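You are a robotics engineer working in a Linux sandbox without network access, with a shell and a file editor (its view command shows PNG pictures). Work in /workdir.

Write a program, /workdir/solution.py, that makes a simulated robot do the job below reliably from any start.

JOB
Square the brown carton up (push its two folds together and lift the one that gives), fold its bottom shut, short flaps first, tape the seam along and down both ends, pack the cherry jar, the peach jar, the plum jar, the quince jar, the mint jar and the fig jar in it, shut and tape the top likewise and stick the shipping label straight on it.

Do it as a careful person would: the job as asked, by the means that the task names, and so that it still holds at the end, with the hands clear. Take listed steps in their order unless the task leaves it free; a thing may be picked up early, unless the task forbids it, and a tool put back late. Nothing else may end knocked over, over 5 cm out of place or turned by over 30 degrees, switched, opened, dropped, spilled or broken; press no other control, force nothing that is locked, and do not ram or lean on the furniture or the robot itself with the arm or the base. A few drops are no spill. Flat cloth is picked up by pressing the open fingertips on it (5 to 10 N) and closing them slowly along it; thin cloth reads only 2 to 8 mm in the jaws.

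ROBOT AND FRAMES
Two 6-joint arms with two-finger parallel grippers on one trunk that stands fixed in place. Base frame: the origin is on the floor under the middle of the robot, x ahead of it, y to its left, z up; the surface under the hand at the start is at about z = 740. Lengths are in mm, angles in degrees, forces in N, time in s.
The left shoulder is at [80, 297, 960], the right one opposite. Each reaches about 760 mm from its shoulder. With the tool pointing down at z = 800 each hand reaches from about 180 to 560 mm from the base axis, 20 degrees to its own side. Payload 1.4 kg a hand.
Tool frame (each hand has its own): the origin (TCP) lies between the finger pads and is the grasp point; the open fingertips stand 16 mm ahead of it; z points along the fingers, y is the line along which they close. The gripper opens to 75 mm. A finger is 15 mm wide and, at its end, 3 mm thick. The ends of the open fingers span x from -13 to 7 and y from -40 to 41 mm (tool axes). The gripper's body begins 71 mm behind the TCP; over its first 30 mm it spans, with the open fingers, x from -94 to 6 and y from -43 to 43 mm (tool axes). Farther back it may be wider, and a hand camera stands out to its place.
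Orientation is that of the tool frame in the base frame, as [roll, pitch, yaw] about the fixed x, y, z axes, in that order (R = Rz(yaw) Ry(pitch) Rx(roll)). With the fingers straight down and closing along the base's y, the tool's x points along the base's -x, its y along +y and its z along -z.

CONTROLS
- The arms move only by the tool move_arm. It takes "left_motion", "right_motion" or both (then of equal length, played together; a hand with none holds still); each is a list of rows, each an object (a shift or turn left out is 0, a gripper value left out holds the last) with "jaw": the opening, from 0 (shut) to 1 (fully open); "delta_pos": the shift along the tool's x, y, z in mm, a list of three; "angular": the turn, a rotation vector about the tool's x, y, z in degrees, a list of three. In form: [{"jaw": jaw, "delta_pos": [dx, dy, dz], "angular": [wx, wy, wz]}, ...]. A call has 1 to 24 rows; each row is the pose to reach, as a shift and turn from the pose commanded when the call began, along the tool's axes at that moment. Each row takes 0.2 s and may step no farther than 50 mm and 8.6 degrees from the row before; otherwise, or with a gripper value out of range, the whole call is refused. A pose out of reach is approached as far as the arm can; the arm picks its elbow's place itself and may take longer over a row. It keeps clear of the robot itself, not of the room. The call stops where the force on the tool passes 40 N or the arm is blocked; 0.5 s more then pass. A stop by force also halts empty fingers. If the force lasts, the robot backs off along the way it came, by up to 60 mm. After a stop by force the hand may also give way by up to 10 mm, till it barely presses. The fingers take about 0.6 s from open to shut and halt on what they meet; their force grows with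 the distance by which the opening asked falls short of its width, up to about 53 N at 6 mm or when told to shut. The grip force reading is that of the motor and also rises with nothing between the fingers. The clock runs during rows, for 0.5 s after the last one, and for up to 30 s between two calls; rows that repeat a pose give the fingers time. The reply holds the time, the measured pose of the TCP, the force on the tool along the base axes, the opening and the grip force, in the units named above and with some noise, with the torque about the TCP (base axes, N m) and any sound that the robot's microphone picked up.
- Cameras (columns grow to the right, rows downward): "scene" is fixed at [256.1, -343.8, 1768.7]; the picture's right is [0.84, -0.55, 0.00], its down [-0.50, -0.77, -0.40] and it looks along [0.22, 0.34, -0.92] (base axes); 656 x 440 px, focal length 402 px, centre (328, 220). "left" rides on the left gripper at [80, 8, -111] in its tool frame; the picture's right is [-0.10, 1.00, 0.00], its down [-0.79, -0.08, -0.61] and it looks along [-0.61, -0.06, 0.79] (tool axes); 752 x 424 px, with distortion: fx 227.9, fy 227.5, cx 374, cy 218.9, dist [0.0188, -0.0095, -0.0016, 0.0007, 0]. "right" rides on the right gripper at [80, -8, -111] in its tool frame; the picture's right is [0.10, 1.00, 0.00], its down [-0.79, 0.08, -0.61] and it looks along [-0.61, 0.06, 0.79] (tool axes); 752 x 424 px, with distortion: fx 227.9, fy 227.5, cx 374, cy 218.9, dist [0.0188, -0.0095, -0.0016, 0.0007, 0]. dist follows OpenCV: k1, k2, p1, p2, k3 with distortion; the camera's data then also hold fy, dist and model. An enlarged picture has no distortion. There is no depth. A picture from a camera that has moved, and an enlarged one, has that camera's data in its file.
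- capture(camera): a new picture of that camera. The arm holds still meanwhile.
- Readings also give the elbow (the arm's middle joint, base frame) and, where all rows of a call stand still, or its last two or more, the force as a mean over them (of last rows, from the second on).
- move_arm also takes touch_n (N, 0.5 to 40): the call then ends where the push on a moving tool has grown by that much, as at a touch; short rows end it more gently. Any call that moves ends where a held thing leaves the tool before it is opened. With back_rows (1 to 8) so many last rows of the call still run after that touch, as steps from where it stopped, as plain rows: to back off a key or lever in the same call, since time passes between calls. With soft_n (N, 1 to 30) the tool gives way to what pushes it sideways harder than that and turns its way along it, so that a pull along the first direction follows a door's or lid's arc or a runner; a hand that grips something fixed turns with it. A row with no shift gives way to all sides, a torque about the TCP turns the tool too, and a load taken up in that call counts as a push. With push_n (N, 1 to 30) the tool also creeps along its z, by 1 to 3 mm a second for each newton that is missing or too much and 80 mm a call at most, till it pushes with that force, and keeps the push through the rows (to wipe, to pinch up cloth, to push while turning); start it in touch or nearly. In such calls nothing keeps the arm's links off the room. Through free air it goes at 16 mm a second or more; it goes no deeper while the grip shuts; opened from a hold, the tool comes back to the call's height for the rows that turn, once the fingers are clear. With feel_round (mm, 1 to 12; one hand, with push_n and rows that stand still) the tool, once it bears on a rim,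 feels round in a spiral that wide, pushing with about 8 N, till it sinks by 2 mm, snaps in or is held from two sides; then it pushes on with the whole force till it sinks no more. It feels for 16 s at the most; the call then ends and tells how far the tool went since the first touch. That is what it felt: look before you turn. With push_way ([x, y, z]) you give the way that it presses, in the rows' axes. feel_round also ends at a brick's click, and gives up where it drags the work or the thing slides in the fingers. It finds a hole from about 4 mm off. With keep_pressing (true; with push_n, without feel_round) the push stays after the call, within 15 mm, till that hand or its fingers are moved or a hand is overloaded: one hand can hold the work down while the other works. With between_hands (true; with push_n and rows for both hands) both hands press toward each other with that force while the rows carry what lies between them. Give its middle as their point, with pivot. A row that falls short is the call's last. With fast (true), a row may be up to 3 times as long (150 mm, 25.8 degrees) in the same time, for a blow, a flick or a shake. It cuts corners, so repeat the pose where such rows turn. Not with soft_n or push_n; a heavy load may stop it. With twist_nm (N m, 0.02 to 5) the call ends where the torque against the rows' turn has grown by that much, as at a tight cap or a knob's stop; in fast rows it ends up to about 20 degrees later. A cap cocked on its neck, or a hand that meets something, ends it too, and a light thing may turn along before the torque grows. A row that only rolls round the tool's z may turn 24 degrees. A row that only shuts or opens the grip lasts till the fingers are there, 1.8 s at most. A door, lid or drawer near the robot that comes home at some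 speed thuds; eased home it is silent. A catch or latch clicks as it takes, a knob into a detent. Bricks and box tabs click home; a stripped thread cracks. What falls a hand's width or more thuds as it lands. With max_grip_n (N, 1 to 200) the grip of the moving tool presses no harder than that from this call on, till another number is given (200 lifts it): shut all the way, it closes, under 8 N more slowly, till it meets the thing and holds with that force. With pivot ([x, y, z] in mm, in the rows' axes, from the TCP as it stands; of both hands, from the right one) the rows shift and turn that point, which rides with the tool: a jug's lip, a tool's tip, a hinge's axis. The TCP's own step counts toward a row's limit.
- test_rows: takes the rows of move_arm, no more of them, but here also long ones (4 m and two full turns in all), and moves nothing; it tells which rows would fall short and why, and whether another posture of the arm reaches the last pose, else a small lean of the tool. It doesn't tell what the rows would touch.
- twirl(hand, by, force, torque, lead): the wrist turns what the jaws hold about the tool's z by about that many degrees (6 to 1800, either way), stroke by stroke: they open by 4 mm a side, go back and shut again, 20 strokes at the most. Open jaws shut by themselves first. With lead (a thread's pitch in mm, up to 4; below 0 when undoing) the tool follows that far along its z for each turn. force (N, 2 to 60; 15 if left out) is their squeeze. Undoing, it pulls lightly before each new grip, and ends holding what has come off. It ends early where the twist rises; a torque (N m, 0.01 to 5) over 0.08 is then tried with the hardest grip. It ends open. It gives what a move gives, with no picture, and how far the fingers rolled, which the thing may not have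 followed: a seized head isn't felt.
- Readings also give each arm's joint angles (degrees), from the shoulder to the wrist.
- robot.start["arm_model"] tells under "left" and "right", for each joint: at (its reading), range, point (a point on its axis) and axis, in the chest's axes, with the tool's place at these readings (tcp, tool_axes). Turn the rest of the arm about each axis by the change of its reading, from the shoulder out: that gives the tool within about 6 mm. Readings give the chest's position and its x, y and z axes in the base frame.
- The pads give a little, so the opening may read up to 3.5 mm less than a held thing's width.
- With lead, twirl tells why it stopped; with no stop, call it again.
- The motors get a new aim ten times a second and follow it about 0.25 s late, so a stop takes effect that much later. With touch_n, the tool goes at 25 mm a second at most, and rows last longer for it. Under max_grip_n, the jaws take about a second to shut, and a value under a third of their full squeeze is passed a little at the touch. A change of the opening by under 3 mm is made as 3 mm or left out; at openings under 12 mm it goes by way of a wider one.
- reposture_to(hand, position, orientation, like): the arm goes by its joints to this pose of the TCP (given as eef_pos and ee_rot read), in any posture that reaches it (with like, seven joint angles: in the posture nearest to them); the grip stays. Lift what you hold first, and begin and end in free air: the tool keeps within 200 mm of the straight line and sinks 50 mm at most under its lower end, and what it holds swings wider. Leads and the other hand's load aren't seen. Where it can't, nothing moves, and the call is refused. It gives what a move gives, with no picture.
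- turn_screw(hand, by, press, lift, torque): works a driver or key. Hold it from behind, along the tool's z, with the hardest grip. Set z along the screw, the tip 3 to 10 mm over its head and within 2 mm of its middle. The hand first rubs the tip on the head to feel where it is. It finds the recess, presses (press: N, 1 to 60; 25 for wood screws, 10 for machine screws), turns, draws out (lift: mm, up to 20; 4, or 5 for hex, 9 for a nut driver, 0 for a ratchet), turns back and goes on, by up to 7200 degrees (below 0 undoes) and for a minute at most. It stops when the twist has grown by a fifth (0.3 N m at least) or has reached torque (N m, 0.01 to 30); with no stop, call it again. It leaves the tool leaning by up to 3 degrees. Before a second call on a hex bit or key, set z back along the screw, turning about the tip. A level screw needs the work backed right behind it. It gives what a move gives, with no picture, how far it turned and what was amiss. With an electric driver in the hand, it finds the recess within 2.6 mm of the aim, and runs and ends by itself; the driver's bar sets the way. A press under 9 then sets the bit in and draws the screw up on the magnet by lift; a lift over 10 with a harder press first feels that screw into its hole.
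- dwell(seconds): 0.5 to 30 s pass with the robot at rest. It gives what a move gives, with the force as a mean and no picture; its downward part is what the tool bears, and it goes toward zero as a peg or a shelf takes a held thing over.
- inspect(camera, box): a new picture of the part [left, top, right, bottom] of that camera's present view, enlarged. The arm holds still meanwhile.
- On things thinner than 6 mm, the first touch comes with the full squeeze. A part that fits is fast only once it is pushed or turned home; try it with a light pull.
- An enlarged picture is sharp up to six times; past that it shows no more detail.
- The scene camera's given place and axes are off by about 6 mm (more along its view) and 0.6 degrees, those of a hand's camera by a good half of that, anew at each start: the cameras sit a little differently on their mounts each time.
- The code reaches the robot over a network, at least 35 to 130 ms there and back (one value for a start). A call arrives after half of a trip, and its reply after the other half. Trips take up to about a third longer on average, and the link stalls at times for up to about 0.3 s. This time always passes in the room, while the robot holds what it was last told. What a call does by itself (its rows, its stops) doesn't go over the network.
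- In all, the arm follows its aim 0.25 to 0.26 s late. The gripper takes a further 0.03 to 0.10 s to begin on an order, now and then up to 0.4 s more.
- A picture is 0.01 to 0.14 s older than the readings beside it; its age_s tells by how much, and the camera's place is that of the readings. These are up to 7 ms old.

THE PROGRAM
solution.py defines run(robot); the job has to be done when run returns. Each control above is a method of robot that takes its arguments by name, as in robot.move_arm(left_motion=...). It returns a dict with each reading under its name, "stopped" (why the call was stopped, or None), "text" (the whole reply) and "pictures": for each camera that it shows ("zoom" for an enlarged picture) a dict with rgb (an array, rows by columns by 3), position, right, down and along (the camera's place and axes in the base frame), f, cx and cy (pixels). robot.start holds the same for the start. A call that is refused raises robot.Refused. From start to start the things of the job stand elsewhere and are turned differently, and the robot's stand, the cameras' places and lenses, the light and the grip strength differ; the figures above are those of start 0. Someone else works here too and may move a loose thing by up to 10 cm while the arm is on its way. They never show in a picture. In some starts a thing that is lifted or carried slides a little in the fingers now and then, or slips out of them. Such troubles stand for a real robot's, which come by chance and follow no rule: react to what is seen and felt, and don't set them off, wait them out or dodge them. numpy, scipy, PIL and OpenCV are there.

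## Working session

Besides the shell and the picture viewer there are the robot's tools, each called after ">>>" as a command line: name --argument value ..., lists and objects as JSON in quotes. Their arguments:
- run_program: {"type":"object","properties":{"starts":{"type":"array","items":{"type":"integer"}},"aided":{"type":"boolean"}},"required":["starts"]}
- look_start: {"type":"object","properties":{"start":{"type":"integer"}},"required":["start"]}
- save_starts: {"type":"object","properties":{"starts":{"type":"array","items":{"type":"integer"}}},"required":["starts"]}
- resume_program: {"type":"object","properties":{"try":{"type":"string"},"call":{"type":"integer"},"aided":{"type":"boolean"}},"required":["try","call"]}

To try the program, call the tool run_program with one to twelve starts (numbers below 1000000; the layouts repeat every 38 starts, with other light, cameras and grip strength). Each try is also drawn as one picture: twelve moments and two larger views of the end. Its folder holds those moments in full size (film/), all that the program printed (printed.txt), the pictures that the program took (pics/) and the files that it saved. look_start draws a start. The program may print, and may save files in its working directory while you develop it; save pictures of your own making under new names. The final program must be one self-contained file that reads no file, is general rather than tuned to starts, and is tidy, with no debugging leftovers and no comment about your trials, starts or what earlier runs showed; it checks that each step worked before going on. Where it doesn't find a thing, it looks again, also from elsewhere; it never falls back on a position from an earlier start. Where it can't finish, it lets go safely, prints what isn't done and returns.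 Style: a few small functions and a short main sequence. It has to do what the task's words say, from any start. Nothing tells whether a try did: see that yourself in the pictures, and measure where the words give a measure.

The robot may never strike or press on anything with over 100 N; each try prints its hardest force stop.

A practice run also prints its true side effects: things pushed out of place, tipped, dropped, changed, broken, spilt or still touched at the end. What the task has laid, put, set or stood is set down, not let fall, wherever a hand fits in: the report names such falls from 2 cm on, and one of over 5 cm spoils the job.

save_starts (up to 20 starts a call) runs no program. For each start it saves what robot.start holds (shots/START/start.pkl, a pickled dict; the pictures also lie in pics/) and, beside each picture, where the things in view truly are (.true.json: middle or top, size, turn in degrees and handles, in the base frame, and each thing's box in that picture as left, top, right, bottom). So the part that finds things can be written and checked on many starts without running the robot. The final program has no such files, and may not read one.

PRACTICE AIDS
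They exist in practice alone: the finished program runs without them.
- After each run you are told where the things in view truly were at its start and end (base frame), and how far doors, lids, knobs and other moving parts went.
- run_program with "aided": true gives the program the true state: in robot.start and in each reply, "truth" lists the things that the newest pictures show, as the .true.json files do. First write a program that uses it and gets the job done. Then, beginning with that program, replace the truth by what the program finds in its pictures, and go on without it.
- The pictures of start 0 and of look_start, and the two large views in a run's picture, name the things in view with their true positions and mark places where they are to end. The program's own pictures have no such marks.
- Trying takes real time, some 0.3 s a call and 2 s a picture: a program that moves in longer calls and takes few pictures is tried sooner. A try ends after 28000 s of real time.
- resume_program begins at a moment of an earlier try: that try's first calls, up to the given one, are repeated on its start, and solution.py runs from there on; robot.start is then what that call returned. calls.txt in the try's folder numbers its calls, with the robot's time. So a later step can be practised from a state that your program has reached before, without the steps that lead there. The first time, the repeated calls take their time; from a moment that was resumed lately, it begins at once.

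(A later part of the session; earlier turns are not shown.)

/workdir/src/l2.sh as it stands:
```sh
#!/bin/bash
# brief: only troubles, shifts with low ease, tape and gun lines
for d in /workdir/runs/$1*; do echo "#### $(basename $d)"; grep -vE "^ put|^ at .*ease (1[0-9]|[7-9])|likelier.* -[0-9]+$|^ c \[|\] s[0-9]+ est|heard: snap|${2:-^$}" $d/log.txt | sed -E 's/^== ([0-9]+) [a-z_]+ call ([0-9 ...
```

>>> run_program --starts '[8,10,11,15,18,21,23,24]' --aided true

```text
start 8: the program ran to its end; ended at 1521 s after 758 calls; force stops 0; side effects: none; picture: runs/099_start8/film.png
truly, at the start (base frame, mm): cherry jar middle [548.0, 13.0, 770.0], turned -78.0 degrees; brown carton inside top [335.0, 46.0, 818.0], turned -115.0 degrees; peach jar middle [298.0, 292.0, 770.0], turned 44.0 degrees; plum jar middle [507.0, 294.0, 770.0], turned -38.0 degrees; quince jar middle [449.0, 408.0, 770.0], turned 94.0 degrees; mint jar middle [486.0, 205.0, 770.0], turned 135.0 degrees; fig jar middle [577.0, 154.0, 770.0], turned 100.0 degrees; shipping label middle [557.0, -515.0, 815.0], turned -94.0 degrees; brown carton back bottom flap middle [233.0, -71.0, 751.0], turned to 0.0 degrees (shut 90.0, open 0.0); brown carton back wall middle [309.0, -106.0, 751.0], turned to 178.0 degrees (shut 90.0, open 0.0); brown carton left bottom flap middle [313.0, 95.0, 748.0], turned to 0.0 degrees (shut 90.0, open 0.0); brown carton front bottom flap middle [295.0, 65.0, 742.0], turned to 0.0 degrees (shut 90.0, open 0.0); brown carton left wall middle [386.0, 62.0, 748.0], turned to 2.0 degrees (shut 90.0, open 0.0); brown carton back top flap middle [385.0, -141.0, 751.0], turned to 0.0 degrees (shut 90.0, open 0.0); brown carton front top flap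 middle [447.0, -5.0, 742.0], turned to 0.0 degrees (shut 90.0, open 0.0); brown carton left top flap middle [459.0, 29.0, 748.0], turned to 0.0 degrees (shut 90.0, open 0.0)
truly, at the end (base frame, mm): brown carton middle [514.0, 51.0, 787.0], turned -40.0 degrees; shipping label middle [446.0, -38.0, 835.0], turned 50.0 degrees; brown carton left top flap middle [408.0, 39.0, 829.0], turned to 89.8 degrees (shut 90.0, open 0.0); brown carton left wall middle [379.0, 64.0, 787.0], turned to 89.7 degrees (shut 90.0, open 0.0); brown carton back top flap middle [440.0, -38.0, 833.0], turned to 90.0 degrees (shut 90.0, open 0.0); red tape gun middle [416.0, -318.0, 769.0], turned 15.0 degrees; brown carton back wall middle [415.0, -67.0, 787.0], turned to 90.3 degrees (shut 90.0, open 0.0); brown carton front top flap middle [489.0, 22.0, 833.0], turned to 90.1 degrees (shut 90.0, open 0.0); brown carton right top flap middle [521.0, -56.0, 829.0], turned to 89.8 degrees (shut 90.0, open 0.0); brown carton right wall middle [550.0, -80.0, 787.0], turned to 89.7 degrees (shut 90.0, open 0.0)
truly, parts that move: brown carton back bottom flap turns from 90 (shut) to 0 (open) degrees: 0 at the start, -41.6 to 90.4 on the way, 90 at the end; brown carton back wall turns from 90 (shut) to 0 (open) degrees: 178 at the start, 45 to 178 on the way, 90.3 at the end; brown carton left bottom flap turns from 90 (shut) to 0 (open) degrees: 0 at the start, 0 to 139.8 on the way, 89.7 at the end; brown carton front bottom flap turns from 90 (shut) to 0 (open) degrees: 0 at the start, -0.1 to 90.3 on the way, 90 at the end; brown carton left wall turns from 90 (shut) to 0 (open) degrees: 2 at the start, 2 to 135 on the way, 89.7 at the end; brown carton back top flap turns from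 90 (shut) to 0 (open) degrees: 0 at the start, -3.9 to 90.3 on the way, 90 at the end; brown carton front top flap turns from 90 (shut) to 0 (open) degrees: 0 at the start, -0.6 to 90.3 on the way, 90.1 at the end; brown carton left top flap turns from 90 (shut) to 0 (open) degrees: 0 at the start, -1.4 to 105 on the way, 89.8 at the end

start 10: the program ran to its end; ended at 1461 s after 725 calls; force stops 0; side effects: none; picture: runs/099_start10/film.png
truly, at the start (base frame, mm): brown carton middle [411.0, 72.0, 742.0], turned -93.0 degrees; cherry jar middle [267.0, 253.0, 770.0], turned -127.0 degrees; brown carton inside top [372.0, 74.0, 818.0], turned -93.0 degrees; peach jar middle [520.0, 264.0, 770.0], turned 87.0 degrees; plum jar middle [420.0, 241.0, 770.0], turned -125.0 degrees; quince jar middle [383.0, 377.0, 770.0], turned 86.0 degrees; mint jar middle [594.0, -17.0, 770.0], turned -21.0 degrees; fig jar middle [557.0, 397.0, 770.0], turned 18.0 degrees; shipping label middle [539.0, -483.0, 815.0], turned -71.0 degrees; brown carton back bottom flap middle [320.0, -74.0, 751.0], turned to 0.0 degrees (shut 90.0, open 0.0); brown carton back wall middle [404.0, -78.0, 751.0], turned to 178.0 degrees (shut 90.0, open 0.0); brown carton front bottom flap middle [328.0, 76.0, 742.0], turned to 0.0 degrees (shut 90.0, open 0.0); brown carton left bottom flap middle [333.0, 111.0, 748.0], turned to 0.0 degrees (shut 90.0, open 0.0); brown carton left wall middle [413.0, 107.0, 748.0], turned to 2.0 degrees (shut 90.0, open 0.0); brown carton back top flap middle [488.0, -82.0, 751.0], turned to 0.0 degrees (shut 90.0, open 0.0); brown carton left top flap middle [493.0, 103.0, 748.0], turned to 0.0 degrees (shut 90.0, open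 0.0)
truly, at the end (base frame, mm): brown carton middle [517.0, 23.0, 787.0], turned -41.0 degrees; shipping label middle [440.0, -63.0, 835.0], turned 49.0 degrees; brown carton back top flap middle [442.0, -64.0, 833.0], turned to 90.1 degrees (shut 90.0, open 0.0); brown carton back wall middle [416.0, -92.0, 787.0], turned to 90.3 degrees (shut 90.0, open 0.0); brown carton left top flap middle [412.0, 14.0, 829.0], turned to 89.9 degrees (shut 90.0, open 0.0); brown carton left wall middle [383.0, 39.0, 787.0], turned to 89.7 degrees (shut 90.0, open 0.0); red tape gun middle [427.0, -295.0, 769.0], turned 2.0 degrees; brown carton right top flap middle [522.0, -83.0, 829.0], turned to 89.9 degrees (shut 90.0, open 0.0); brown carton front top flap middle [492.0, -5.0, 833.0], turned to 90.2 degrees (shut 90.0, open 0.0); brown carton right wall middle [551.0, -108.0, 787.0], turned to 89.7 degrees (shut 90.0, open 0.0)
truly, parts that move: brown carton back bottom flap turns from 90 (shut) to 0 (open) degrees: 0 at the start, -42.5 to 90.5 on the way, 90 at the end; brown carton back wall turns from 90 (shut) to 0 (open) degrees: 178 at the start, 45 to 178 on the way, 90.3 at the end; brown carton front bottom flap turns from 90 (shut) to 0 (open) degrees: 0 at the start, 0 to 90.5 on the way, 90 at the end; brown carton left bottom flap turns from 90 (shut) to 0 (open) degrees: 0 at the start, 0 to 140.2 on the way, 89.7 at the end; brown carton left wall turns from 90 (shut) to 0 (open) degrees: 2 at the start, 2 to 135 on the way, 89.7 at the end; brown carton back top flap turns from 90 (shut) to 0 (open) degrees: 0 at the start, -4 to 90.3 on the way, 90.1 at the end; brown carton left top flap turns from 90 (shut) to 0 (open) degrees: 0 at the start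, -0.8 to 105 on the way, 89.9 at the end; brown carton right bottom flap turns from 90 (shut) to 0 (open) degrees: -0 at the start, -0 to 136.7 on the way, 89.7 at the end

start 11: the program ran to its end; ended at 1599 s after 752 calls; force stops 5, the hardest at 52 N; side effects: post carton left top is still touched; post carton back top is still touched; picture: runs/099_start11/film.png
truly, at the start (base frame, mm): cherry jar middle [330.0, 453.0, 770.0], turned 12.0 degrees; brown carton inside top [446.0, 91.0, 818.0], turned -113.0 degrees; peach jar middle [455.0, 253.0, 770.0], turned 151.0 degrees; plum jar middle [315.0, 234.0, 770.0], turned 154.0 degrees; quince jar middle [370.0, 343.0, 770.0], turned 39.0 degrees; mint jar middle [619.0, 253.0, 770.0], turned -113.0 degrees; fig jar middle [481.0, 374.0, 770.0], turned -177.0 degrees; shipping label middle [398.0, -480.0, 815.0], turned -95.0 degrees; brown carton back bottom flap middle [347.0, -30.0, 751.0], turned to 0.0 degrees (shut 90.0, open 0.0); brown carton back wall middle [424.0, -63.0, 751.0], turned to 178.0 degrees (shut 90.0, open 0.0); brown carton front bottom flap middle [406.0, 108.0, 742.0], turned to 0.0 degrees (shut 90.0, open 0.0); brown carton left bottom flap middle [423.0, 139.0, 748.0], turned to 0.0 degrees (shut 90.0, open 0.0); brown carton back top flap middle [502.0, -95.0, 751.0], turned to 0.0 degrees (shut 90.0, open 0.0); brown carton left wall middle [497.0, 108.0, 748.0], turned to 2.0 degrees (shut 90.0, open 0.0); brown carton front top flap middle [560.0, 43.0, 742.0], turned to 0.0 degrees (shut 90.0, open 0.0); brown carton left top flap middle [570.0, 76.0, 748.0], turned to 0.0 degrees (shut 90.0, open 0.0)
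truly, at the end (base frame, mm): brown carton middle [519.0, -43.0, 787.0], turned -49.0 degrees; cherry jar middle [488.0, -68.0, 774.0], turned -157.0 degrees; peach jar middle [478.0, -167.0, 778.0], turned -73.0 degrees; quince jar middle [534.0, -117.0, 778.0], turned -110.0 degrees; fig jar middle [442.0, -16.0, 778.0], turned 31.0 degrees; shipping label middle [398.0, -480.0, 815.0], turned -95.0 degrees; brown carton left top flap middle [411.0, -35.0, 846.0], turned to 63.5 degrees (shut 90.0, open 0.0); brown carton front top flap middle [519.0, -44.0, 871.0], turned to 1.5 degrees (shut 90.0, open 0.0); brown carton back top flap middle [406.0, -142.0, 871.0], turned to 5.2 degrees (shut 90.0, open 0.0); brown carton left wall middle [388.0, -9.0, 787.0], turned to 89.6 degrees (shut 90.0, open 0.0); brown carton back wall middle [404.0, -145.0, 787.0], turned to 90.4 degrees (shut 90.0, open 0.0); brown carton right top flap middle [512.0, -153.0, 846.0], turned to 62.9 degrees (shut 90.0, open 0.0); brown carton back bottom flap middle [433.0, -120.0, 742.0], turned to 90.0 degrees (shut 90.0, open 0.0); brown carton front bottom flap middle [491.0, -68.0, 742.0], turned to 90.0 degrees (shut 90.0, open 0.0); brown carton right bottom flap middle [510.0, -150.0, 745.0], turned to 89.7 degrees (shut 90.0, open 0.0); brown carton right wall middle [535.0, -179.0, 787.0], turned to 89.6 degrees (shut 90.0, open 0.0)
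truly, parts that move: brown carton back bottom flap turns from 90 (shut) to 0 (open) degrees: 0 at the start, -42.5 to 90.5 on the way, 90 at the end; brown carton back wall turns from 90 (shut) to 0 (open) degrees: 178 at the start, 45 to 178 on the way, 90.4 at the end; brown carton front bottom flap turns from 90 (shut) to 0 (open) degrees: 0 at the start, 0 to 90.4 on the way, 90 at the end; brown carton left bottom flap turns from 90 (shut) to 0 (open) degrees: 0 at the start, 0 to 141.6 on the way, 89.7 at the end; brown carton back top flap turns from 90 (shut) to 0 (open) degrees: 0 at the start, -4.6 to 24 on the way, 5.2 at the end; brown carton left wall turns from 90 (shut) to 0 (open) degrees: 2 at the start, 2 to 135 on the way, 89.6 at the end; brown carton front top flap turns from 90 (shut) to 0 (open) degrees: 0 at the start, -2.1 to 3.7 on the way, 1.5 at the end; brown carton left top flap turns from 90 (shut) to 0 (open) degrees: 0 at the start, -1.1 to 106.1 on the way, 63.5 at the end

start 15: the program ran to its end; ended at 1070 s after 522 calls; force stops 0; side effects: post carton back bottom is still touched; post carton right bottom is still touched; post tape gun is still touched; picture: runs/099_start15/film.png
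truly, at the start (base frame, mm): brown carton middle [404.0, 42.0, 742.0], turned -84.0 degrees; cherry jar middle [593.0, 381.0, 770.0], turned 110.0 degrees; brown carton inside top [365.0, 38.0, 818.0], turned -84.0 degrees; peach jar middle [570.0, 285.0, 770.0], turned -22.0 degrees; plum jar middle [393.0, 305.0, 770.0], turned -81.0 degrees; quince jar middle [348.0, 219.0, 770.0], turned 65.0 degrees; mint jar middle [695.0, 333.0, 770.0], turned 49.0 degrees; fig jar middle [499.0, 450.0, 770.0], turned 166.0 degrees; shipping label middle [567.0, -471.0, 815.0], turned -93.0 degrees; brown carton front bottom flap middle [321.0, 34.0, 742.0], turned to 0.0 degrees (shut 90.0, open 0.0); brown carton left bottom flap middle [321.0, 69.0, 748.0], turned to 0.0 degrees (shut 90.0, open 0.0); brown carton back bottom flap middle [336.0, -115.0, 751.0], turned to 0.0 degrees (shut 90.0, open 0.0); brown carton left wall middle [400.0, 77.0, 748.0], turned to 2.0 degrees (shut 90.0, open 0.0); brown carton back wall middle [419.0, -107.0, 751.0], turned to 178.0 degrees (shut 90.0, open 0.0); brown carton left top flap middle [480.0, 85.0, 748.0], turned to 0.0 degrees (shut 90.0, open 0.0); brown carton front top flap middle [487.0, 51.0, 742.0], turned to 0.0 degrees (shut 90.0, open 0.0)
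truly, at the end (base frame, mm): brown carton middle [480.0, 18.0, 861.0], turned 149.0 degrees; cherry jar middle [406.0, 542.0, 770.0], turned 139.0 degrees; brown carton inside top [440.0, -49.0, 899.0], turned 149.0 degrees; peach jar middle [421.0, 478.0, 770.0], turned -54.0 degrees; plum jar middle [410.0, 383.0, 770.0], turned -82.0 degrees; quince jar middle [488.0, 375.0, 770.0], turned 169.0 degrees; mint jar middle [343.0, 490.0, 770.0], turned 137.0 degrees; fig jar middle [347.0, 426.0, 770.0], turned 68.0 degrees; shipping label middle [567.0, -471.0, 815.0], turned -93.0 degrees; brown carton right bottom flap middle [378.0, -11.0, 899.0], turned to 92.1 degrees (shut 90.0, open 0.0); brown carton back bottom flap middle [422.0, -83.0, 904.0], turned to 90.4 degrees (shut 90.0, open 0.0); red tape gun middle [594.0, -131.0, 1045.0], turned -26.0 degrees; brown carton right wall middle [345.0, 8.0, 859.0], turned to 90.7 degrees (shut 90.0, open 0.0); brown carton front bottom flap middle [479.0, 17.0, 945.0], turned to -1.3 degrees (shut 90.0, open 0.0); brown carton back wall middle [403.0, -115.0, 857.0], turned to 89.3 degrees (shut 90.0, open 0.0); brown carton left bottom flap middle [504.0, -88.0, 900.0], turned to 91.7 degrees (shut 90.0, open 0.0)
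truly, parts that move: brown carton front bottom flap turns from 90 (shut) to 0 (open) degrees: 0 at the start, -8.9 to 10.8 on the way, -1.3 at the end; brown carton left bottom flap turns from 90 (shut) to 0 (open) degrees: 0 at the start, 0 to 134.4 on the way, 91.7 at the end; brown carton back bottom flap turns from 90 (shut) to 0 (open) degrees: 0 at the start, -42.3 to 90.5 on the way, 90.4 at the end; brown carton left wall turns from 90 (shut) to 0 (open) degrees: 2 at the start, 2 to 135 on the way, 90.1 at the end; brown carton back wall turns from 90 (shut) to 0 (open) degrees: 178 at the start, 45 to 178 on the way, 89.3 at the end; brown carton left top flap turns from 90 (shut) to 0 (open) degrees: 0 at the start, -0.8 to 0.4 on the way, -0.5 at the end; brown carton front top flap turns from 90 (shut) to 0 (open) degrees: 0 at the start, -3 to 3.5 on the way, -0.6 at the end; brown carton back top flap turns from 90 (shut) to 0 (open) degrees: 0 at the start, -3.7 to 7.8 on the way, 7.8 at the end

start 18: the program ran to its end; ended at 649 s after 347 calls; force stops 0; side effects: none; picture: runs/099_start18/film.png
truly, at the start (base frame, mm): brown carton middle [390.0, 160.0, 742.0], turned -90.0 degrees; cherry jar middle [403.0, 326.0, 770.0], turned -178.0 degrees; brown carton inside top [350.0, 160.0, 818.0], turned -90.0 degrees; peach jar middle [448.0, 518.0, 770.0], turned -76.0 degrees; plum jar middle [218.0, 285.0, 770.0], turned 2.0 degrees; quince jar middle [574.0, 468.0, 770.0], turned 13.0 degrees; mint jar middle [346.0, 539.0, 770.0], turned 162.0 degrees; fig jar middle [596.0, 334.0, 770.0], turned -74.0 degrees; shipping label middle [475.0, -340.0, 815.0], turned -90.0 degrees; brown carton back bottom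 flap middle [306.0, 10.0, 751.0], turned to 0.0 degrees (shut 90.0, open 0.0); brown carton back wall middle [390.0, 10.0, 751.0], turned to 178.0 degrees (shut 90.0, open 0.0); brown carton left bottom flap middle [310.0, 195.0, 748.0], turned to 0.0 degrees (shut 90.0, open 0.0); brown carton front bottom flap middle [306.0, 160.0, 742.0], turned to 0.0 degrees (shut 90.0, open 0.0); brown carton left wall middle [390.0, 195.0, 748.0], turned to 2.0 degrees (shut 90.0, open 0.0); brown carton back top flap middle [474.0, 10.0, 751.0], turned to 0.0 degrees (shut 90.0, open 0.0); red tape gun middle [399.0, -196.0, 769.0], turned 10.0 degrees
truly, at the end (base frame, mm): brown carton middle [390.0, 160.0, 742.0], turned -90.0 degrees; cherry jar middle [403.0, 326.0, 770.0], turned -178.0 degrees; brown carton inside top [350.0, 160.0, 818.0], turned -90.0 degrees; peach jar middle [448.0, 518.0, 770.0], turned -76.0 degrees; plum jar middle [218.0, 285.0, 770.0], turned 2.0 degrees; quince jar middle [574.0, 468.0, 770.0], turned 13.0 degrees; mint jar middle [346.0, 539.0, 770.0], turned 162.0 degrees; fig jar middle [596.0, 334.0, 770.0], turned -74.0 degrees; shipping label middle [475.0, -340.0, 815.0], turned -90.0 degrees; brown carton left bottom flap middle [310.0, 195.0, 748.0], turned to 0.0 degrees (shut 90.0, open 0.0); brown carton front bottom flap middle [306.0, 160.0, 742.0], turned to 0.0 degrees (shut 90.0, open 0.0); brown carton left wall middle [390.0, 195.0, 748.0], turned to 2.0 degrees (shut 90.0, open 0.0); red tape gun middle [399.0, -196.0, 769.0], turned 10.0 degrees; brown carton left top flap middle [470.0, 195.0, 748.0], turned to 0.0 degrees (shut 90.0, open 0.0); brown carton back bottom flap middle [306.0, 10.0, 751.0], turned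 to 0.0 degrees (shut 90.0, open 0.0); brown carton right bottom flap middle [310.0, -25.0, 744.0], turned to -0.0 degrees (shut 90.0, open 0.0)
truly, parts that move: brown carton back bottom flap turns from 90 (shut) to 0 (open) degrees: 0 at the start, 0 to 0 on the way, 0 at the end; brown carton back wall turns from 90 (shut) to 0 (open) degrees: 178 at the start, 178 to 178 on the way, 178 at the end; brown carton left bottom flap turns from 90 (shut) to 0 (open) degrees: 0 at the start, 0 to 0 on the way, 0 at the end; brown carton front bottom flap turns from 90 (shut) to 0 (open) degrees: 0 at the start, 0 to 0 on the way, 0 at the end; brown carton left wall turns from 90 (shut) to 0 (open) degrees: 2 at the start, 2 to 2 on the way, 2 at the end; brown carton back top flap turns from 90 (shut) to 0 (open) degrees: 0 at the start, 0 to 0 on the way, 0 at the end; brown carton left top flap turns from 90 (shut) to 0 (open) degrees: 0 at the start, 0 to 0 on the way, 0 at the end; brown carton front top flap turns from 90 (shut) to 0 (open) degrees: 0 at the start, 0 to 0 on the way, 0 at the end

start 21: the program ran to its end; ended at 1488 s after 735 calls; force stops 0; side effects: none; picture: runs/099_start21/film.png
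truly, at the start (base frame, mm): cherry jar middle [266.0, 375.0, 770.0], turned 13.0 degrees; brown carton inside top [381.0, 226.0, 818.0], turned -98.0 degrees; peach jar middle [514.0, 511.0, 770.0], turned 166.0 degrees; plum jar middle [301.0, 479.0, 770.0], turned 18.0 degrees; quince jar middle [427.0, 396.0, 770.0], turned 124.0 degrees; mint jar middle [558.0, 352.0, 770.0], turned 136.0 degrees; fig jar middle [626.0, 451.0, 770.0], turned 75.0 degrees; shipping label middle [537.0, -365.0, 815.0], turned -116.0 degrees; brown carton back bottom flap middle [315.0, 84.0, 751.0], turned to 0.0 degrees (shut 90.0, open 0.0); brown carton back wall middle [398.0, 72.0, 751.0], turned to 178.0 degrees (shut 90.0, open 0.0); brown carton back top flap middle [481.0, 60.0, 751.0], turned to 0.0 degrees (shut 90.0, open 0.0); brown carton front bottom flap middle [337.0, 232.0, 742.0], turned to 0.0 degrees (shut 90.0, open 0.0); brown carton left bottom flap middle [346.0, 266.0, 748.0], turned to 0.0 degrees (shut 90.0, open 0.0); red tape gun middle [386.0, -186.0, 769.0], turned 4.0 degrees; brown carton left wall middle [425.0, 255.0, 748.0], turned to 2.0 degrees (shut 90.0, open 0.0); brown carton front top flap middle [503.0, 208.0, 742.0], turned to 0.0 degrees (shut 90.0, open 0.0)
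truly, at the end (base frame, mm): brown carton middle [429.0, 104.0, 787.0], turned 21.0 degrees; shipping label middle [482.0, -5.0, 835.0], turned -71.0 degrees; red tape gun middle [395.0, -188.0, 769.0], turned 3.0 degrees; brown carton front top flap middle [442.0, 68.0, 833.0], turned to 90.2 degrees (shut 90.0, open 0.0); brown carton left top flap middle [388.0, 6.0, 829.0], turned to 89.9 degrees (shut 90.0, open 0.0); brown carton left wall middle [352.0, -8.0, 787.0], turned to 89.6 degrees (shut 90.0, open 0.0); brown carton back top flap middle [471.0, -3.0, 833.0], turned to 90.1 degrees (shut 90.0, open 0.0); brown carton right top flap middle [526.0, 59.0, 829.0], turned to 89.9 degrees (shut 90.0, open 0.0); brown carton back wall middle [485.0, -39.0, 787.0], turned to 90.4 degrees (shut 90.0, open 0.0); label feeder middle [560.0, -376.0, 777.0], turned -116.0 degrees; brown carton right wall middle [561.0, 73.0, 787.0], turned to 89.6 degrees (shut 90.0, open 0.0)
truly, parts that move: brown carton back bottom flap turns from 90 (shut) to 0 (open) degrees: 0 at the start, -41.4 to 90.5 on the way, 90 at the end; brown carton back wall turns from 90 (shut) to 0 (open) degrees: 178 at the start, 45 to 178 on the way, 90.4 at the end; brown carton back top flap turns from 90 (shut) to 0 (open) degrees: 0 at the start, -9.2 to 90.3 on the way, 90.1 at the end; brown carton front bottom flap turns from 90 (shut) to 0 (open) degrees: 0 at the start, 0 to 90.5 on the way, 90 at the end; brown carton left bottom flap turns from 90 (shut) to 0 (open) degrees: 0 at the start, 0 to 138 on the way, 89.7 at the end; brown carton left wall turns from 90 (shut) to 0 (open) degrees: 2 at the start, 2 to 135 on the way, 89.6 at the end; brown carton front top flap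 turns from 90 (shut) to 0 (open) degrees: 0 at the start, -0.4 to 90.3 on the way, 90.2 at the end; brown carton left top flap turns from 90 (shut) to 0 (open) degrees: 0 at the start, -1.2 to 105.4 on the way, 89.9 at the end

start 23: the program ran to its end; ended at 1489 s after 718 calls; force stops 0; side effects: none; picture: runs/099_start23/film.png
truly, at the start (base frame, mm): brown carton middle [404.0, 51.0, 742.0], turned -94.0 degrees; cherry jar middle [385.0, 231.0, 770.0], turned 70.0 degrees; brown carton inside top [365.0, 54.0, 818.0], turned -94.0 degrees; peach jar middle [357.0, 469.0, 770.0], turned 55.0 degrees; plum jar middle [478.0, 271.0, 770.0], turned -161.0 degrees; quince jar middle [273.0, 348.0, 770.0], turned -104.0 degrees; mint jar middle [563.0, 226.0, 770.0], turned 0.0 degrees; fig jar middle [513.0, 376.0, 770.0], turned -172.0 degrees; shipping label middle [515.0, -457.0, 815.0], turned -124.0 degrees; brown carton back bottom flap middle [311.0, -93.0, 751.0], turned to 0.0 degrees (shut 90.0, open 0.0); brown carton front bottom flap middle [321.0, 57.0, 742.0], turned to 0.0 degrees (shut 90.0, open 0.0); brown carton left bottom flap middle [327.0, 92.0, 748.0], turned to 0.0 degrees (shut 90.0, open 0.0); brown carton back wall middle [394.0, -98.0, 751.0], turned to 178.0 degrees (shut 90.0, open 0.0); brown carton left wall middle [407.0, 86.0, 748.0], turned to 2.0 degrees (shut 90.0, open 0.0); brown carton back top flap middle [478.0, -104.0, 751.0], turned to 0.0 degrees (shut 90.0, open 0.0); brown carton front top flap middle [488.0, 45.0, 742.0], turned to 0.0 degrees (shut 90.0, open 0.0)
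truly, at the end (base frame, mm): brown carton middle [524.0, 55.0, 787.0], turned -40.0 degrees; shipping label middle [458.0, -43.0, 835.0], turned -131.0 degrees; brown carton left top flap middle [420.0, 43.0, 829.0], turned to 89.9 degrees (shut 90.0, open 0.0); brown carton left wall middle [390.0, 67.0, 787.0], turned to 88.7 degrees (shut 90.0, open 0.0); red tape gun middle [412.0, -279.0, 769.0], turned 9.0 degrees; brown carton back top flap middle [452.0, -36.0, 833.0], turned to 90.2 degrees (shut 90.0, open 0.0); brown carton back wall middle [428.0, -65.0, 787.0], turned to 91.3 degrees (shut 90.0, open 0.0); brown carton front top flap middle [500.0, 26.0, 833.0], turned to 90.2 degrees (shut 90.0, open 0.0); brown carton right top flap middle [532.0, -53.0, 829.0], turned to 89.9 degrees (shut 90.0, open 0.0); brown carton right wall middle [561.0, -77.0, 787.0], turned to 88.7 degrees (shut 90.0, open 0.0)
truly, parts that move: brown carton back bottom flap turns from 90 (shut) to 0 (open) degrees: 0 at the start, -42 to 90.4 on the way, 90 at the end; brown carton front bottom flap turns from 90 (shut) to 0 (open) degrees: 0 at the start, -0.4 to 90.4 on the way, 90 at the end; brown carton left bottom flap turns from 90 (shut) to 0 (open) degrees: 0 at the start, 0 to 141.9 on the way, 89.7 at the end; brown carton back wall turns from 90 (shut) to 0 (open) degrees: 178 at the start, 45 to 178 on the way, 91.3 at the end; brown carton left wall turns from 90 (shut) to 0 (open) degrees: 2 at the start, 2 to 135 on the way, 88.7 at the end; brown carton back top flap turns from 90 (shut) to 0 (open) degrees: 0 at the start, -5.7 to 90.3 on the way, 90.2 at the end; brown carton front top flap turns from 90 (shut) to 0 (open) degrees: 0 at the start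, -2.2 to 90.3 on the way, 90.2 at the end; brown carton right bottom flap turns from 90 (shut) to 0 (open) degrees: -0 at the start, -0 to 144.3 on the way, 89.7 at the end

start 24: the program ran to its end; ended at 1599 s after 752 calls; force stops 1, the hardest at 43 N; side effects: none; picture: runs/099_start24/film.png
truly, at the start (base frame, mm): brown carton middle [457.0, 89.0, 742.0], turned -93.0 degrees; cherry jar middle [374.0, 329.0, 770.0], turned 135.0 degrees; brown carton inside top [417.0, 91.0, 818.0], turned -93.0 degrees; peach jar middle [374.0, 416.0, 770.0], turned 17.0 degrees; plum jar middle [569.0, 507.0, 770.0], turned -153.0 degrees; quince jar middle [715.0, 386.0, 770.0], turned -15.0 degrees; mint jar middle [599.0, 279.0, 770.0], turned -38.0 degrees; fig jar middle [478.0, 290.0, 770.0], turned -74.0 degrees; shipping label middle [458.0, -439.0, 815.0], turned -72.0 degrees; brown carton back bottom flap middle [366.0, -57.0, 751.0], turned to 0.0 degrees (shut 90.0, open 0.0); brown carton front bottom flap middle [373.0, 93.0, 742.0], turned to 0.0 degrees (shut 90.0, open 0.0); brown carton left bottom flap middle [378.0, 128.0, 748.0], turned to 0.0 degrees (shut 90.0, open 0.0); brown carton back wall middle [450.0, -60.0, 751.0], turned to 178.0 degrees (shut 90.0, open 0.0); brown carton left wall middle [458.0, 125.0, 748.0], turned to 2.0 degrees (shut 90.0, open 0.0); brown carton back top flap middle [534.0, -64.0, 751.0], turned to 0.0 degrees (shut 90.0, open 0.0); brown carton left top flap middle [538.0, 121.0, 748.0], turned to 0.0 degrees (shut 90.0, open 0.0)
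truly, at the end (base frame, mm): brown carton middle [519.0, 59.0, 787.0], turned -37.0 degrees; shipping label middle [448.0, -36.0, 835.0], turned 53.0 degrees; brown carton left top flap middle [414.0, 42.0, 829.0], turned to 89.9 degrees (shut 90.0, open 0.0); brown carton left wall middle [384.0, 65.0, 787.0], turned to 89.5 degrees (shut 90.0, open 0.0); brown carton back top flap middle [450.0, -34.0, 833.0], turned to 90.1 degrees (shut 90.0, open 0.0); brown carton back wall middle [427.0, -64.0, 787.0], turned to 90.6 degrees (shut 90.0, open 0.0); brown carton front top flap middle [496.0, 28.0, 833.0], turned to 90.2 degrees (shut 90.0, open 0.0); brown carton right top flap middle [531.0, -48.0, 829.0], turned to 89.9 degrees (shut 90.0, open 0.0); label feeder middle [483.0, -431.0, 777.0], turned -72.0 degrees; brown carton right wall middle [562.0, -71.0, 787.0], turned to 89.5 degrees (shut 90.0, open 0.0); red tape gun middle [568.0, -245.0, 769.0], turned 3.0 degrees
truly, parts that move: brown carton back bottom flap turns from 90 (shut) to 0 (open) degrees: 0 at the start, -41.8 to 90.7 on the way, 90 at the end; brown carton front bottom flap turns from 90 (shut) to 0 (open) degrees: 0 at the start, 0 to 90.7 on the way, 90 at the end; brown carton left bottom flap turns from 90 (shut) to 0 (open) degrees: 0 at the start, 0 to 141.5 on the way, 89.7 at the end; brown carton back wall turns from 90 (shut) to 0 (open) degrees: 178 at the start, 45 to 178 on the way, 90.6 at the end; brown carton left wall turns from 90 (shut) to 0 (open) degrees: 2 at the start, 2 to 135 on the way, 89.5 at the end; brown carton back top flap turns from 90 (shut) to 0 (open) degrees: 0 at the start, -5.5 to 90.3 on the way, 90.1 at the end; brown carton left top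 flap turns from 90 (shut) to 0 (open) degrees: 0 at the start, -1.3 to 105.8 on the way, 89.9 at the end; brown carton right bottom flap turns from 90 (shut) to 0 (open) degrees: -0 at the start, -0.2 to 138 on the way, 89.7 at the end
```

```bash
cd /workdir/src; ./l2.sh 099 "^ tape |gun in hand.* 0.[7-9]|gun in hand.* 1.0|^ shift.*ease (1[0-9]|[6-9])" 170
```

```text
#### 099_start10
=0@0 =1@47 =2@112  gun in hand [2 0 0 12] 0.0 rest pitch -0.4 [-130 -26 27]
=3@125 =4@200 =5@241  at [469 -28 -36] ease 25
=6@278 TROUBLE 1 the gun has slipped in the fingers tape_seam:1888
 [295] | l [424 -6 910] off [-3 2 -3] P[2 -1 -23] w48.8 | r [515 -197 1176] off [-2 3 2] P[2 1 1] w21.8
 [296] tr1 est [465 -38 -39 90 52 83 52 83] sup [0.81, 0.87, 0.81] true [466 -30 861] az -39 up -1.00 bw:90 rw:90
 truth {'cherry': [367.0, 487.0, 770.0], 'peach': [457.0, 467.0, 770.0], 'plum': [288.0, 545.0, 770.0], 'mint': [405.0, 532.0, 770.0], 'fig': [350.0, 586.0, 770.0], 'labe
 gun in hand [1.6 -1.8 0.6 -2.9] 0.68 rest pitch 3.1 [-128 -26 33]
 gun in hand [-1.2 -0.9 1 -2.1] 0.68 rest pitch 3.7 [-136 -32 34]
=7@367  at [476 -44 -14] ease 20
=8@396 =9@515 =10@582 =11@625 =12@679 =13@709 =14@725 
#### 099_start11
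=0@0 =1@47 =2@86  gun in hand [15.9 0 -0.2 1.5] 0.12 rest pitch -0.4 [-130 -34 27]
=3@99 =4@174 =5@215  at [472 -24 -36] ease 24
=6@252 TROUBLE 1 the gun has slipped in the fingers tape_seam:1888
 [270] | l [431 3 907] off [-4 2 -6] P[1 -0 -21] w47.2 | r [526 -190 1179] off [-1 0 4] P[2 3 -1] w21.8
 [271] tr1 est [474 -29 -38 88 52 83 52 83] sup [0.83, 0.86, 0.92] true [474 -31 861] az -39 up -1.00 bw:91 rw:89
 truth {'cherry': [330.0, 453.0, 770.0], 'peach': [455.0, 477.0, 770.0], 'plum': [336.0, 544.0, 770.0], 'quince': [370.0, 343.0, 770.0], 'mint': [412.0, 544.0, 770.0], 'f
 gun in hand [4 -2.1 1 -1.1] 0.68 rest pitch 0.5 [-136 -36 29]
TROUBLE 2 the gun has slipped in the fingers tape_seam:1888
 [306] | l [428 5 908] off [-4 2 -6] P[1 -0 -20] w47.2 | r [522 -190 1177] off [-2 -1 3] P[2 3 -0] w21.8
 [307] tr2 est [471 -27 -38 88 52 83 52 83] sup [0.82, 0.86, 0.96] true [473 -32 861] az -39 up -1.00 bw:91 rw:89
 truth {'cherry': [330.0, 453.0, 770.0], 'peach': [455.0, 477.0, 770.0], 'plum': [336.0, 544.0, 770.0], 'quince': [370.0, 343.0, 770.0], 'mint': [412.0, 544.0, 770.0], 'f
 gun in hand [1.4 -0.3 0.3 -0.8] 0.64 rest pitch 1.6 [-133 -21 37]
=7@382  at [491 -32 -18] ease 21
=8@439  at [395 76 -26] ease 20
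=9@556 =10@623  shift hug lr [445 -11 -88] to [450 -80 -50] ease 0
 at [458 -89 -48] ease 6
 [660] STOP stopped in row 2 (right hand): the force on the tool passed its limit at 43 N (the re []
TROUBLE 3 stopped in row 2 (right hand): the force on the to check:339 < fold:1723 < fold_top_longs:1800
TROUBLE 4 stopped in row 2 (right hand): the force on the to check:339 < fold:1723 < fold_top_longs:1800
TROUBLE 5 stopped in row 2 (right hand): the force on the to check:339 < fold:1723 < fold_top_longs:1800
TROUBLE 6 stopped in row 2 (right hand): the force on the to check:339 < fold:1723 < fold_top_longs:1800
TROUBLE 7 stopped in row 2 (right hand): the force on the to check:339 < fold:1723 < fold_top_longs:1800
FAILED AssertionError() 
#### 099_start15
=0@0 =1@47 =2@131 =3@144 =4@221 =5@262  at [477 -28 -36] ease 22
 likelier (0, 2) 0 9
=6@299  at [438 -74 -31] ease 6
TROUBLE 1 the tape does not stick to the end tape_end:1859 < draw_tape:1865 < draw_tape:2200 < tape_seam:1890
 [328] | l [378 -46 900] off [-18 2 -14] P[3 1 -15] w50.7 | r [539 -143 893] off [-16 3 -3] P[2 2 -3] w21.9
 [329] tr1 est [438 -74 -31 88 52 83 52 83] sup [0.76, 0.96, 0.0] true [452 -21 862] az -34 up -1.00 bbf:43 btf:2 bw:88 lbf:88 rbf:103 rw:92
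 gun in hand [0.4 -1.1 0.5 0.5] 0.68 rest pitch -1.2 [-124 -29 28]
 at [442 -25 -30] ease 6
TROUBLE 2 the tape does not stick to the end tape_end:1859 < draw_tape:1865 < draw_tape:2200 < tape_seam:1890
 [376] | l [389 -10 908] off [-11 -9 -6] P[3 3 -19] w47.4 | r [554 -94 897] off [-9 -0 1] P[1 2 -4] w21.9
 [377] tr2 est [442 -25 -30 90 52 83 52 83] sup [0.82, 0.9, 0.0] true [443 -42 861] az -28 up -1.00 bw:92 lbf:91 rbf:92 rw:88
 at [436 -50 -29] ease 6
 gun in hand [0.5 -1.2 0.6 -0.9] 0.68 rest pitch 1.4 [-134 -26 23]
TROUBLE 3 the tape does not stick to the end tape_end:1859 < draw_tape:1865 < draw_tape:2200 < tape_seam:1890
TROUBLE 4 the tape does not stick to the end tape_end:1859 < draw_tape:1865 < draw_tape:2200 < tape_seam:1890
TROUBLE 5 the tape does not stick to the end tape_end:1859 < draw_tape:1865 < draw_tape:2200 < tape_seam:1890
FAILED AssertionError() 
#### 099_start18
=0@0 TROUBLE 1 not all things were found survey:1094
 [65] | l [276 229 1070] off [-3 -0 2] P[0 -1 -2] w0.0 | r [277 -231 1067] off [-3 -2 -1] P[-3 -0 5] w0.0
 [66] tr1 est [392 85 -0 178 0 0 0 0] sup [] lw:2 
TROUBLE 2 not all things were found survey:1094
 [135] | l [276 227 1070] off [-4 -2 2] P[0 -1 -1] w0.0 | r [280 -231 1069] off [1 -2 1] P[-2 1 1] w0.0
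 [136] tr2 est [393 84 0 178 0 0 0 0] sup [] lw:2 
TROUBLE 3 not all things were found survey:1094
TROUBLE 4 not all things were found survey:1094
TROUBLE 5 not all things were found survey:1094
FAILED AssertionError() 
#### 099_start21
=0@0 =1@47 =2@92  gun in hand [-4 0 0 34] 0.0 rest pitch 5.0 [-110 -42 30]
=3@105 =4@179 =5@220  at [464 -27 -36] ease 25
=6@257 =7@313  at [453 -10 -9] ease 20
=8@370  [424] STOP stopped in row 7 (left hand): the held thing left the tool; the commanded pose is now []
TROUBLE 1 stopped in row 7 (left hand): the held thing left check:339 < travel:992 < pack_jar:1924 < pack_jars:1938
 [426] | l [340 390 906] off [-0 -0 -0] P[0 0 -1] w0.0 | r [271 -232 1064] off [-0 -0 -0] P[-0 -0 0] w0.0
 [427] tr1 est [374 45 -32 91 0 0 0 0] sup [0.85, 0.89, 0.87] true [382 50 787] az -30 up 1.00 bw:90 lw:90 
 truth {'cherry': [463.0, 52.0, 778.0], 'peach': [458.0, 472.0, 770.0], 'plum': [329.0, 441.0, 770.0], 'quince': [342.0, 115.0, 778.0], 'mint': [328.0, 563.0, 770.0], 'fi
=9@513 =10@580  at [463 -40 -30] ease 5
=11@622  at [464 -43 -29] ease 5
 [644] heard: rip, snap, rip
 [658] heard: rip, snap, rip
=12@678 =13@721  gun in hand [-6 0 0 36] 0.0 rest pitch 7.3 [-114 -20 34]
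=14@735 
#### 099_start23
=0@0 =1@47 TROUBLE 1 the jar is not in the fingers take:1183 < move_jar:1274 < clear_jars:1281
 [51] | l [555 225 781] off [2 1 -2] P[0 0 1] w0.0 | r [281 -227 1072] off [2 2 3] P[1 1 -1] w0.0
 [52] tr1 est [392 -27 -3 178 0 0 0 0] sup [] lw:2
 truth {'cherry': [385.0, 231.0, 770.0], 'peach': [357.0, 469.0, 770.0], 'plum': [478.0, 271.0, 770.0], 'quince': [273.0, 348.0, 770.0], 'mint': [619.0, 300.0, 770.0], 'f
=2@118  gun in hand [-20 -0.1 -0.1 -2.4] 0.12 rest pitch 0.3 [-127 -17 31]
=3@134 =4@209 =5@250  at [476 -26 -36] ease 23
=6@287  gun in hand [0.9 -1 0.4 -0.1] 0.64 rest pitch 1.2 [-135 -25 29]
=7@337  at [473 -30 -12] ease 21
 at [426 -22 -2] ease 20
=8@394 =9@511 =10@578 =11@621  [654] heard: rip, snap, rip
=12@671 =13@701  gun in hand [3.1 -0 -0.9 10.1] 0.16 rest pitch 0.2 [-120 -24 30]
=14@718 
#### 099_start24
=0@0 =1@47 =2@99 =3@112  [134] STOP stopped in row 3 (right hand): the force on the tool passed its limit at 43 N (the re []
TROUBLE 1 stopped in row 3 (right hand): the force on the to check:339 < touch_down:352 < skim:1570 < hook_flap:1585 < square_up:1668
 [136] | l [508 27 761] off [-0 -0 -0] P[0 -1 -2] w0.0 | r [376 -121 746] off [-0 -0 -0] P[2 1 -2] w55.8
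 [137] tr1 est [482 14 23 178 0 0 0 0] sup [0.99, 1.0, 0.81] bw:178 lw:2
=4@204 =5@245  at [473 -28 -35] ease 25
=6@282 TROUBLE 2 the carton was moved confirm:1142 < press_seam:1836 < tape_seam:1884
 [294] | l [439 -4 975] off [2 -1 -0] P[1 -1 -1] w73.3 | r [529 -196 1171] off [-1 -0 1] P[3 3 -0] w21.8
 [295] tr2 est [467 -23 -38 89 54 86 53 82] sup [0.86, 0.91, 0.95] true [474 -26 861] az -37 up -1.00 bbf:53 bw:90 fbf:53 lbf:88 rbf:88 rw:90
=7@367  at [495 -34 -18] ease 21
=8@426 =9@542 =10@609 =11@652  [688] heard: rip, snap, rip
=12@707 =13@738  gun in hand [-12.5 0 -0.5 10.9] 0.12 rest pitch 2.0 [-118 -19 31]
=14@752 
#### 099_start8
=0@0 =1@47 TROUBLE 1 something stands where the jar is to go put:1214 < store_jar:1265 < move_jar:1275 < clear_jars:1281
 [82] | l [448 491 846] off [-2 5 6] P[2 -1 -10] w48.8 | r [281 -224 1073] off [2 4 5] P[1 1 -1] w0.0
 [83] tr1 est [338 -37 -24 178 0 0 0 0] sup [] bw:178 
 truth {'cherry': [407.0, 543.0, 770.0], 'peach': [298.0, 292.0, 770.0], 'plum': [507.0, 294.0, 770.0], 'quince': [420.0, 472.0, 771.0], 'mint': [454.0, 488.0, 832.0], 'f
=2@133  gun in hand [13.3 -1.3 -3 -0.8] 0.16 rest pitch 0.3 [-132 -28 26]
=3@148 =4@228 =5@269  at [471 -29 -37] ease 23
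=6@306 =7@363  at [480 -33 -15] ease 20
TROUBLE 2 the carton was moved confirm:1142 < hug:1409 < tip_over:1509 < turn_over:1517
 [380] | l [479 86 851] off [-4 0 1] P[1 -2 0] w0.0 | r [420 -137 846] off [-3 0 -4] P[-0 -1 3] w0.0
 [381] tr2 est [469 -28 -14 92 90 90 90 90] sup [0.83, 0.86, 0.81] true [477 -35 861] az -15 up -1.00 bw:90 rw:90
 at [480 -32 -15] ease 20
 at [373 0 -1] ease 3
=8@420 =9@541 =10@608  at [466 -6 -40] ease 6
=11@651 =12@714 =13@745  gun in hand [-15.9 0 0.1 1.9] 0.08 rest pitch -0.9 [-132 -28 33]
=14@758 
```

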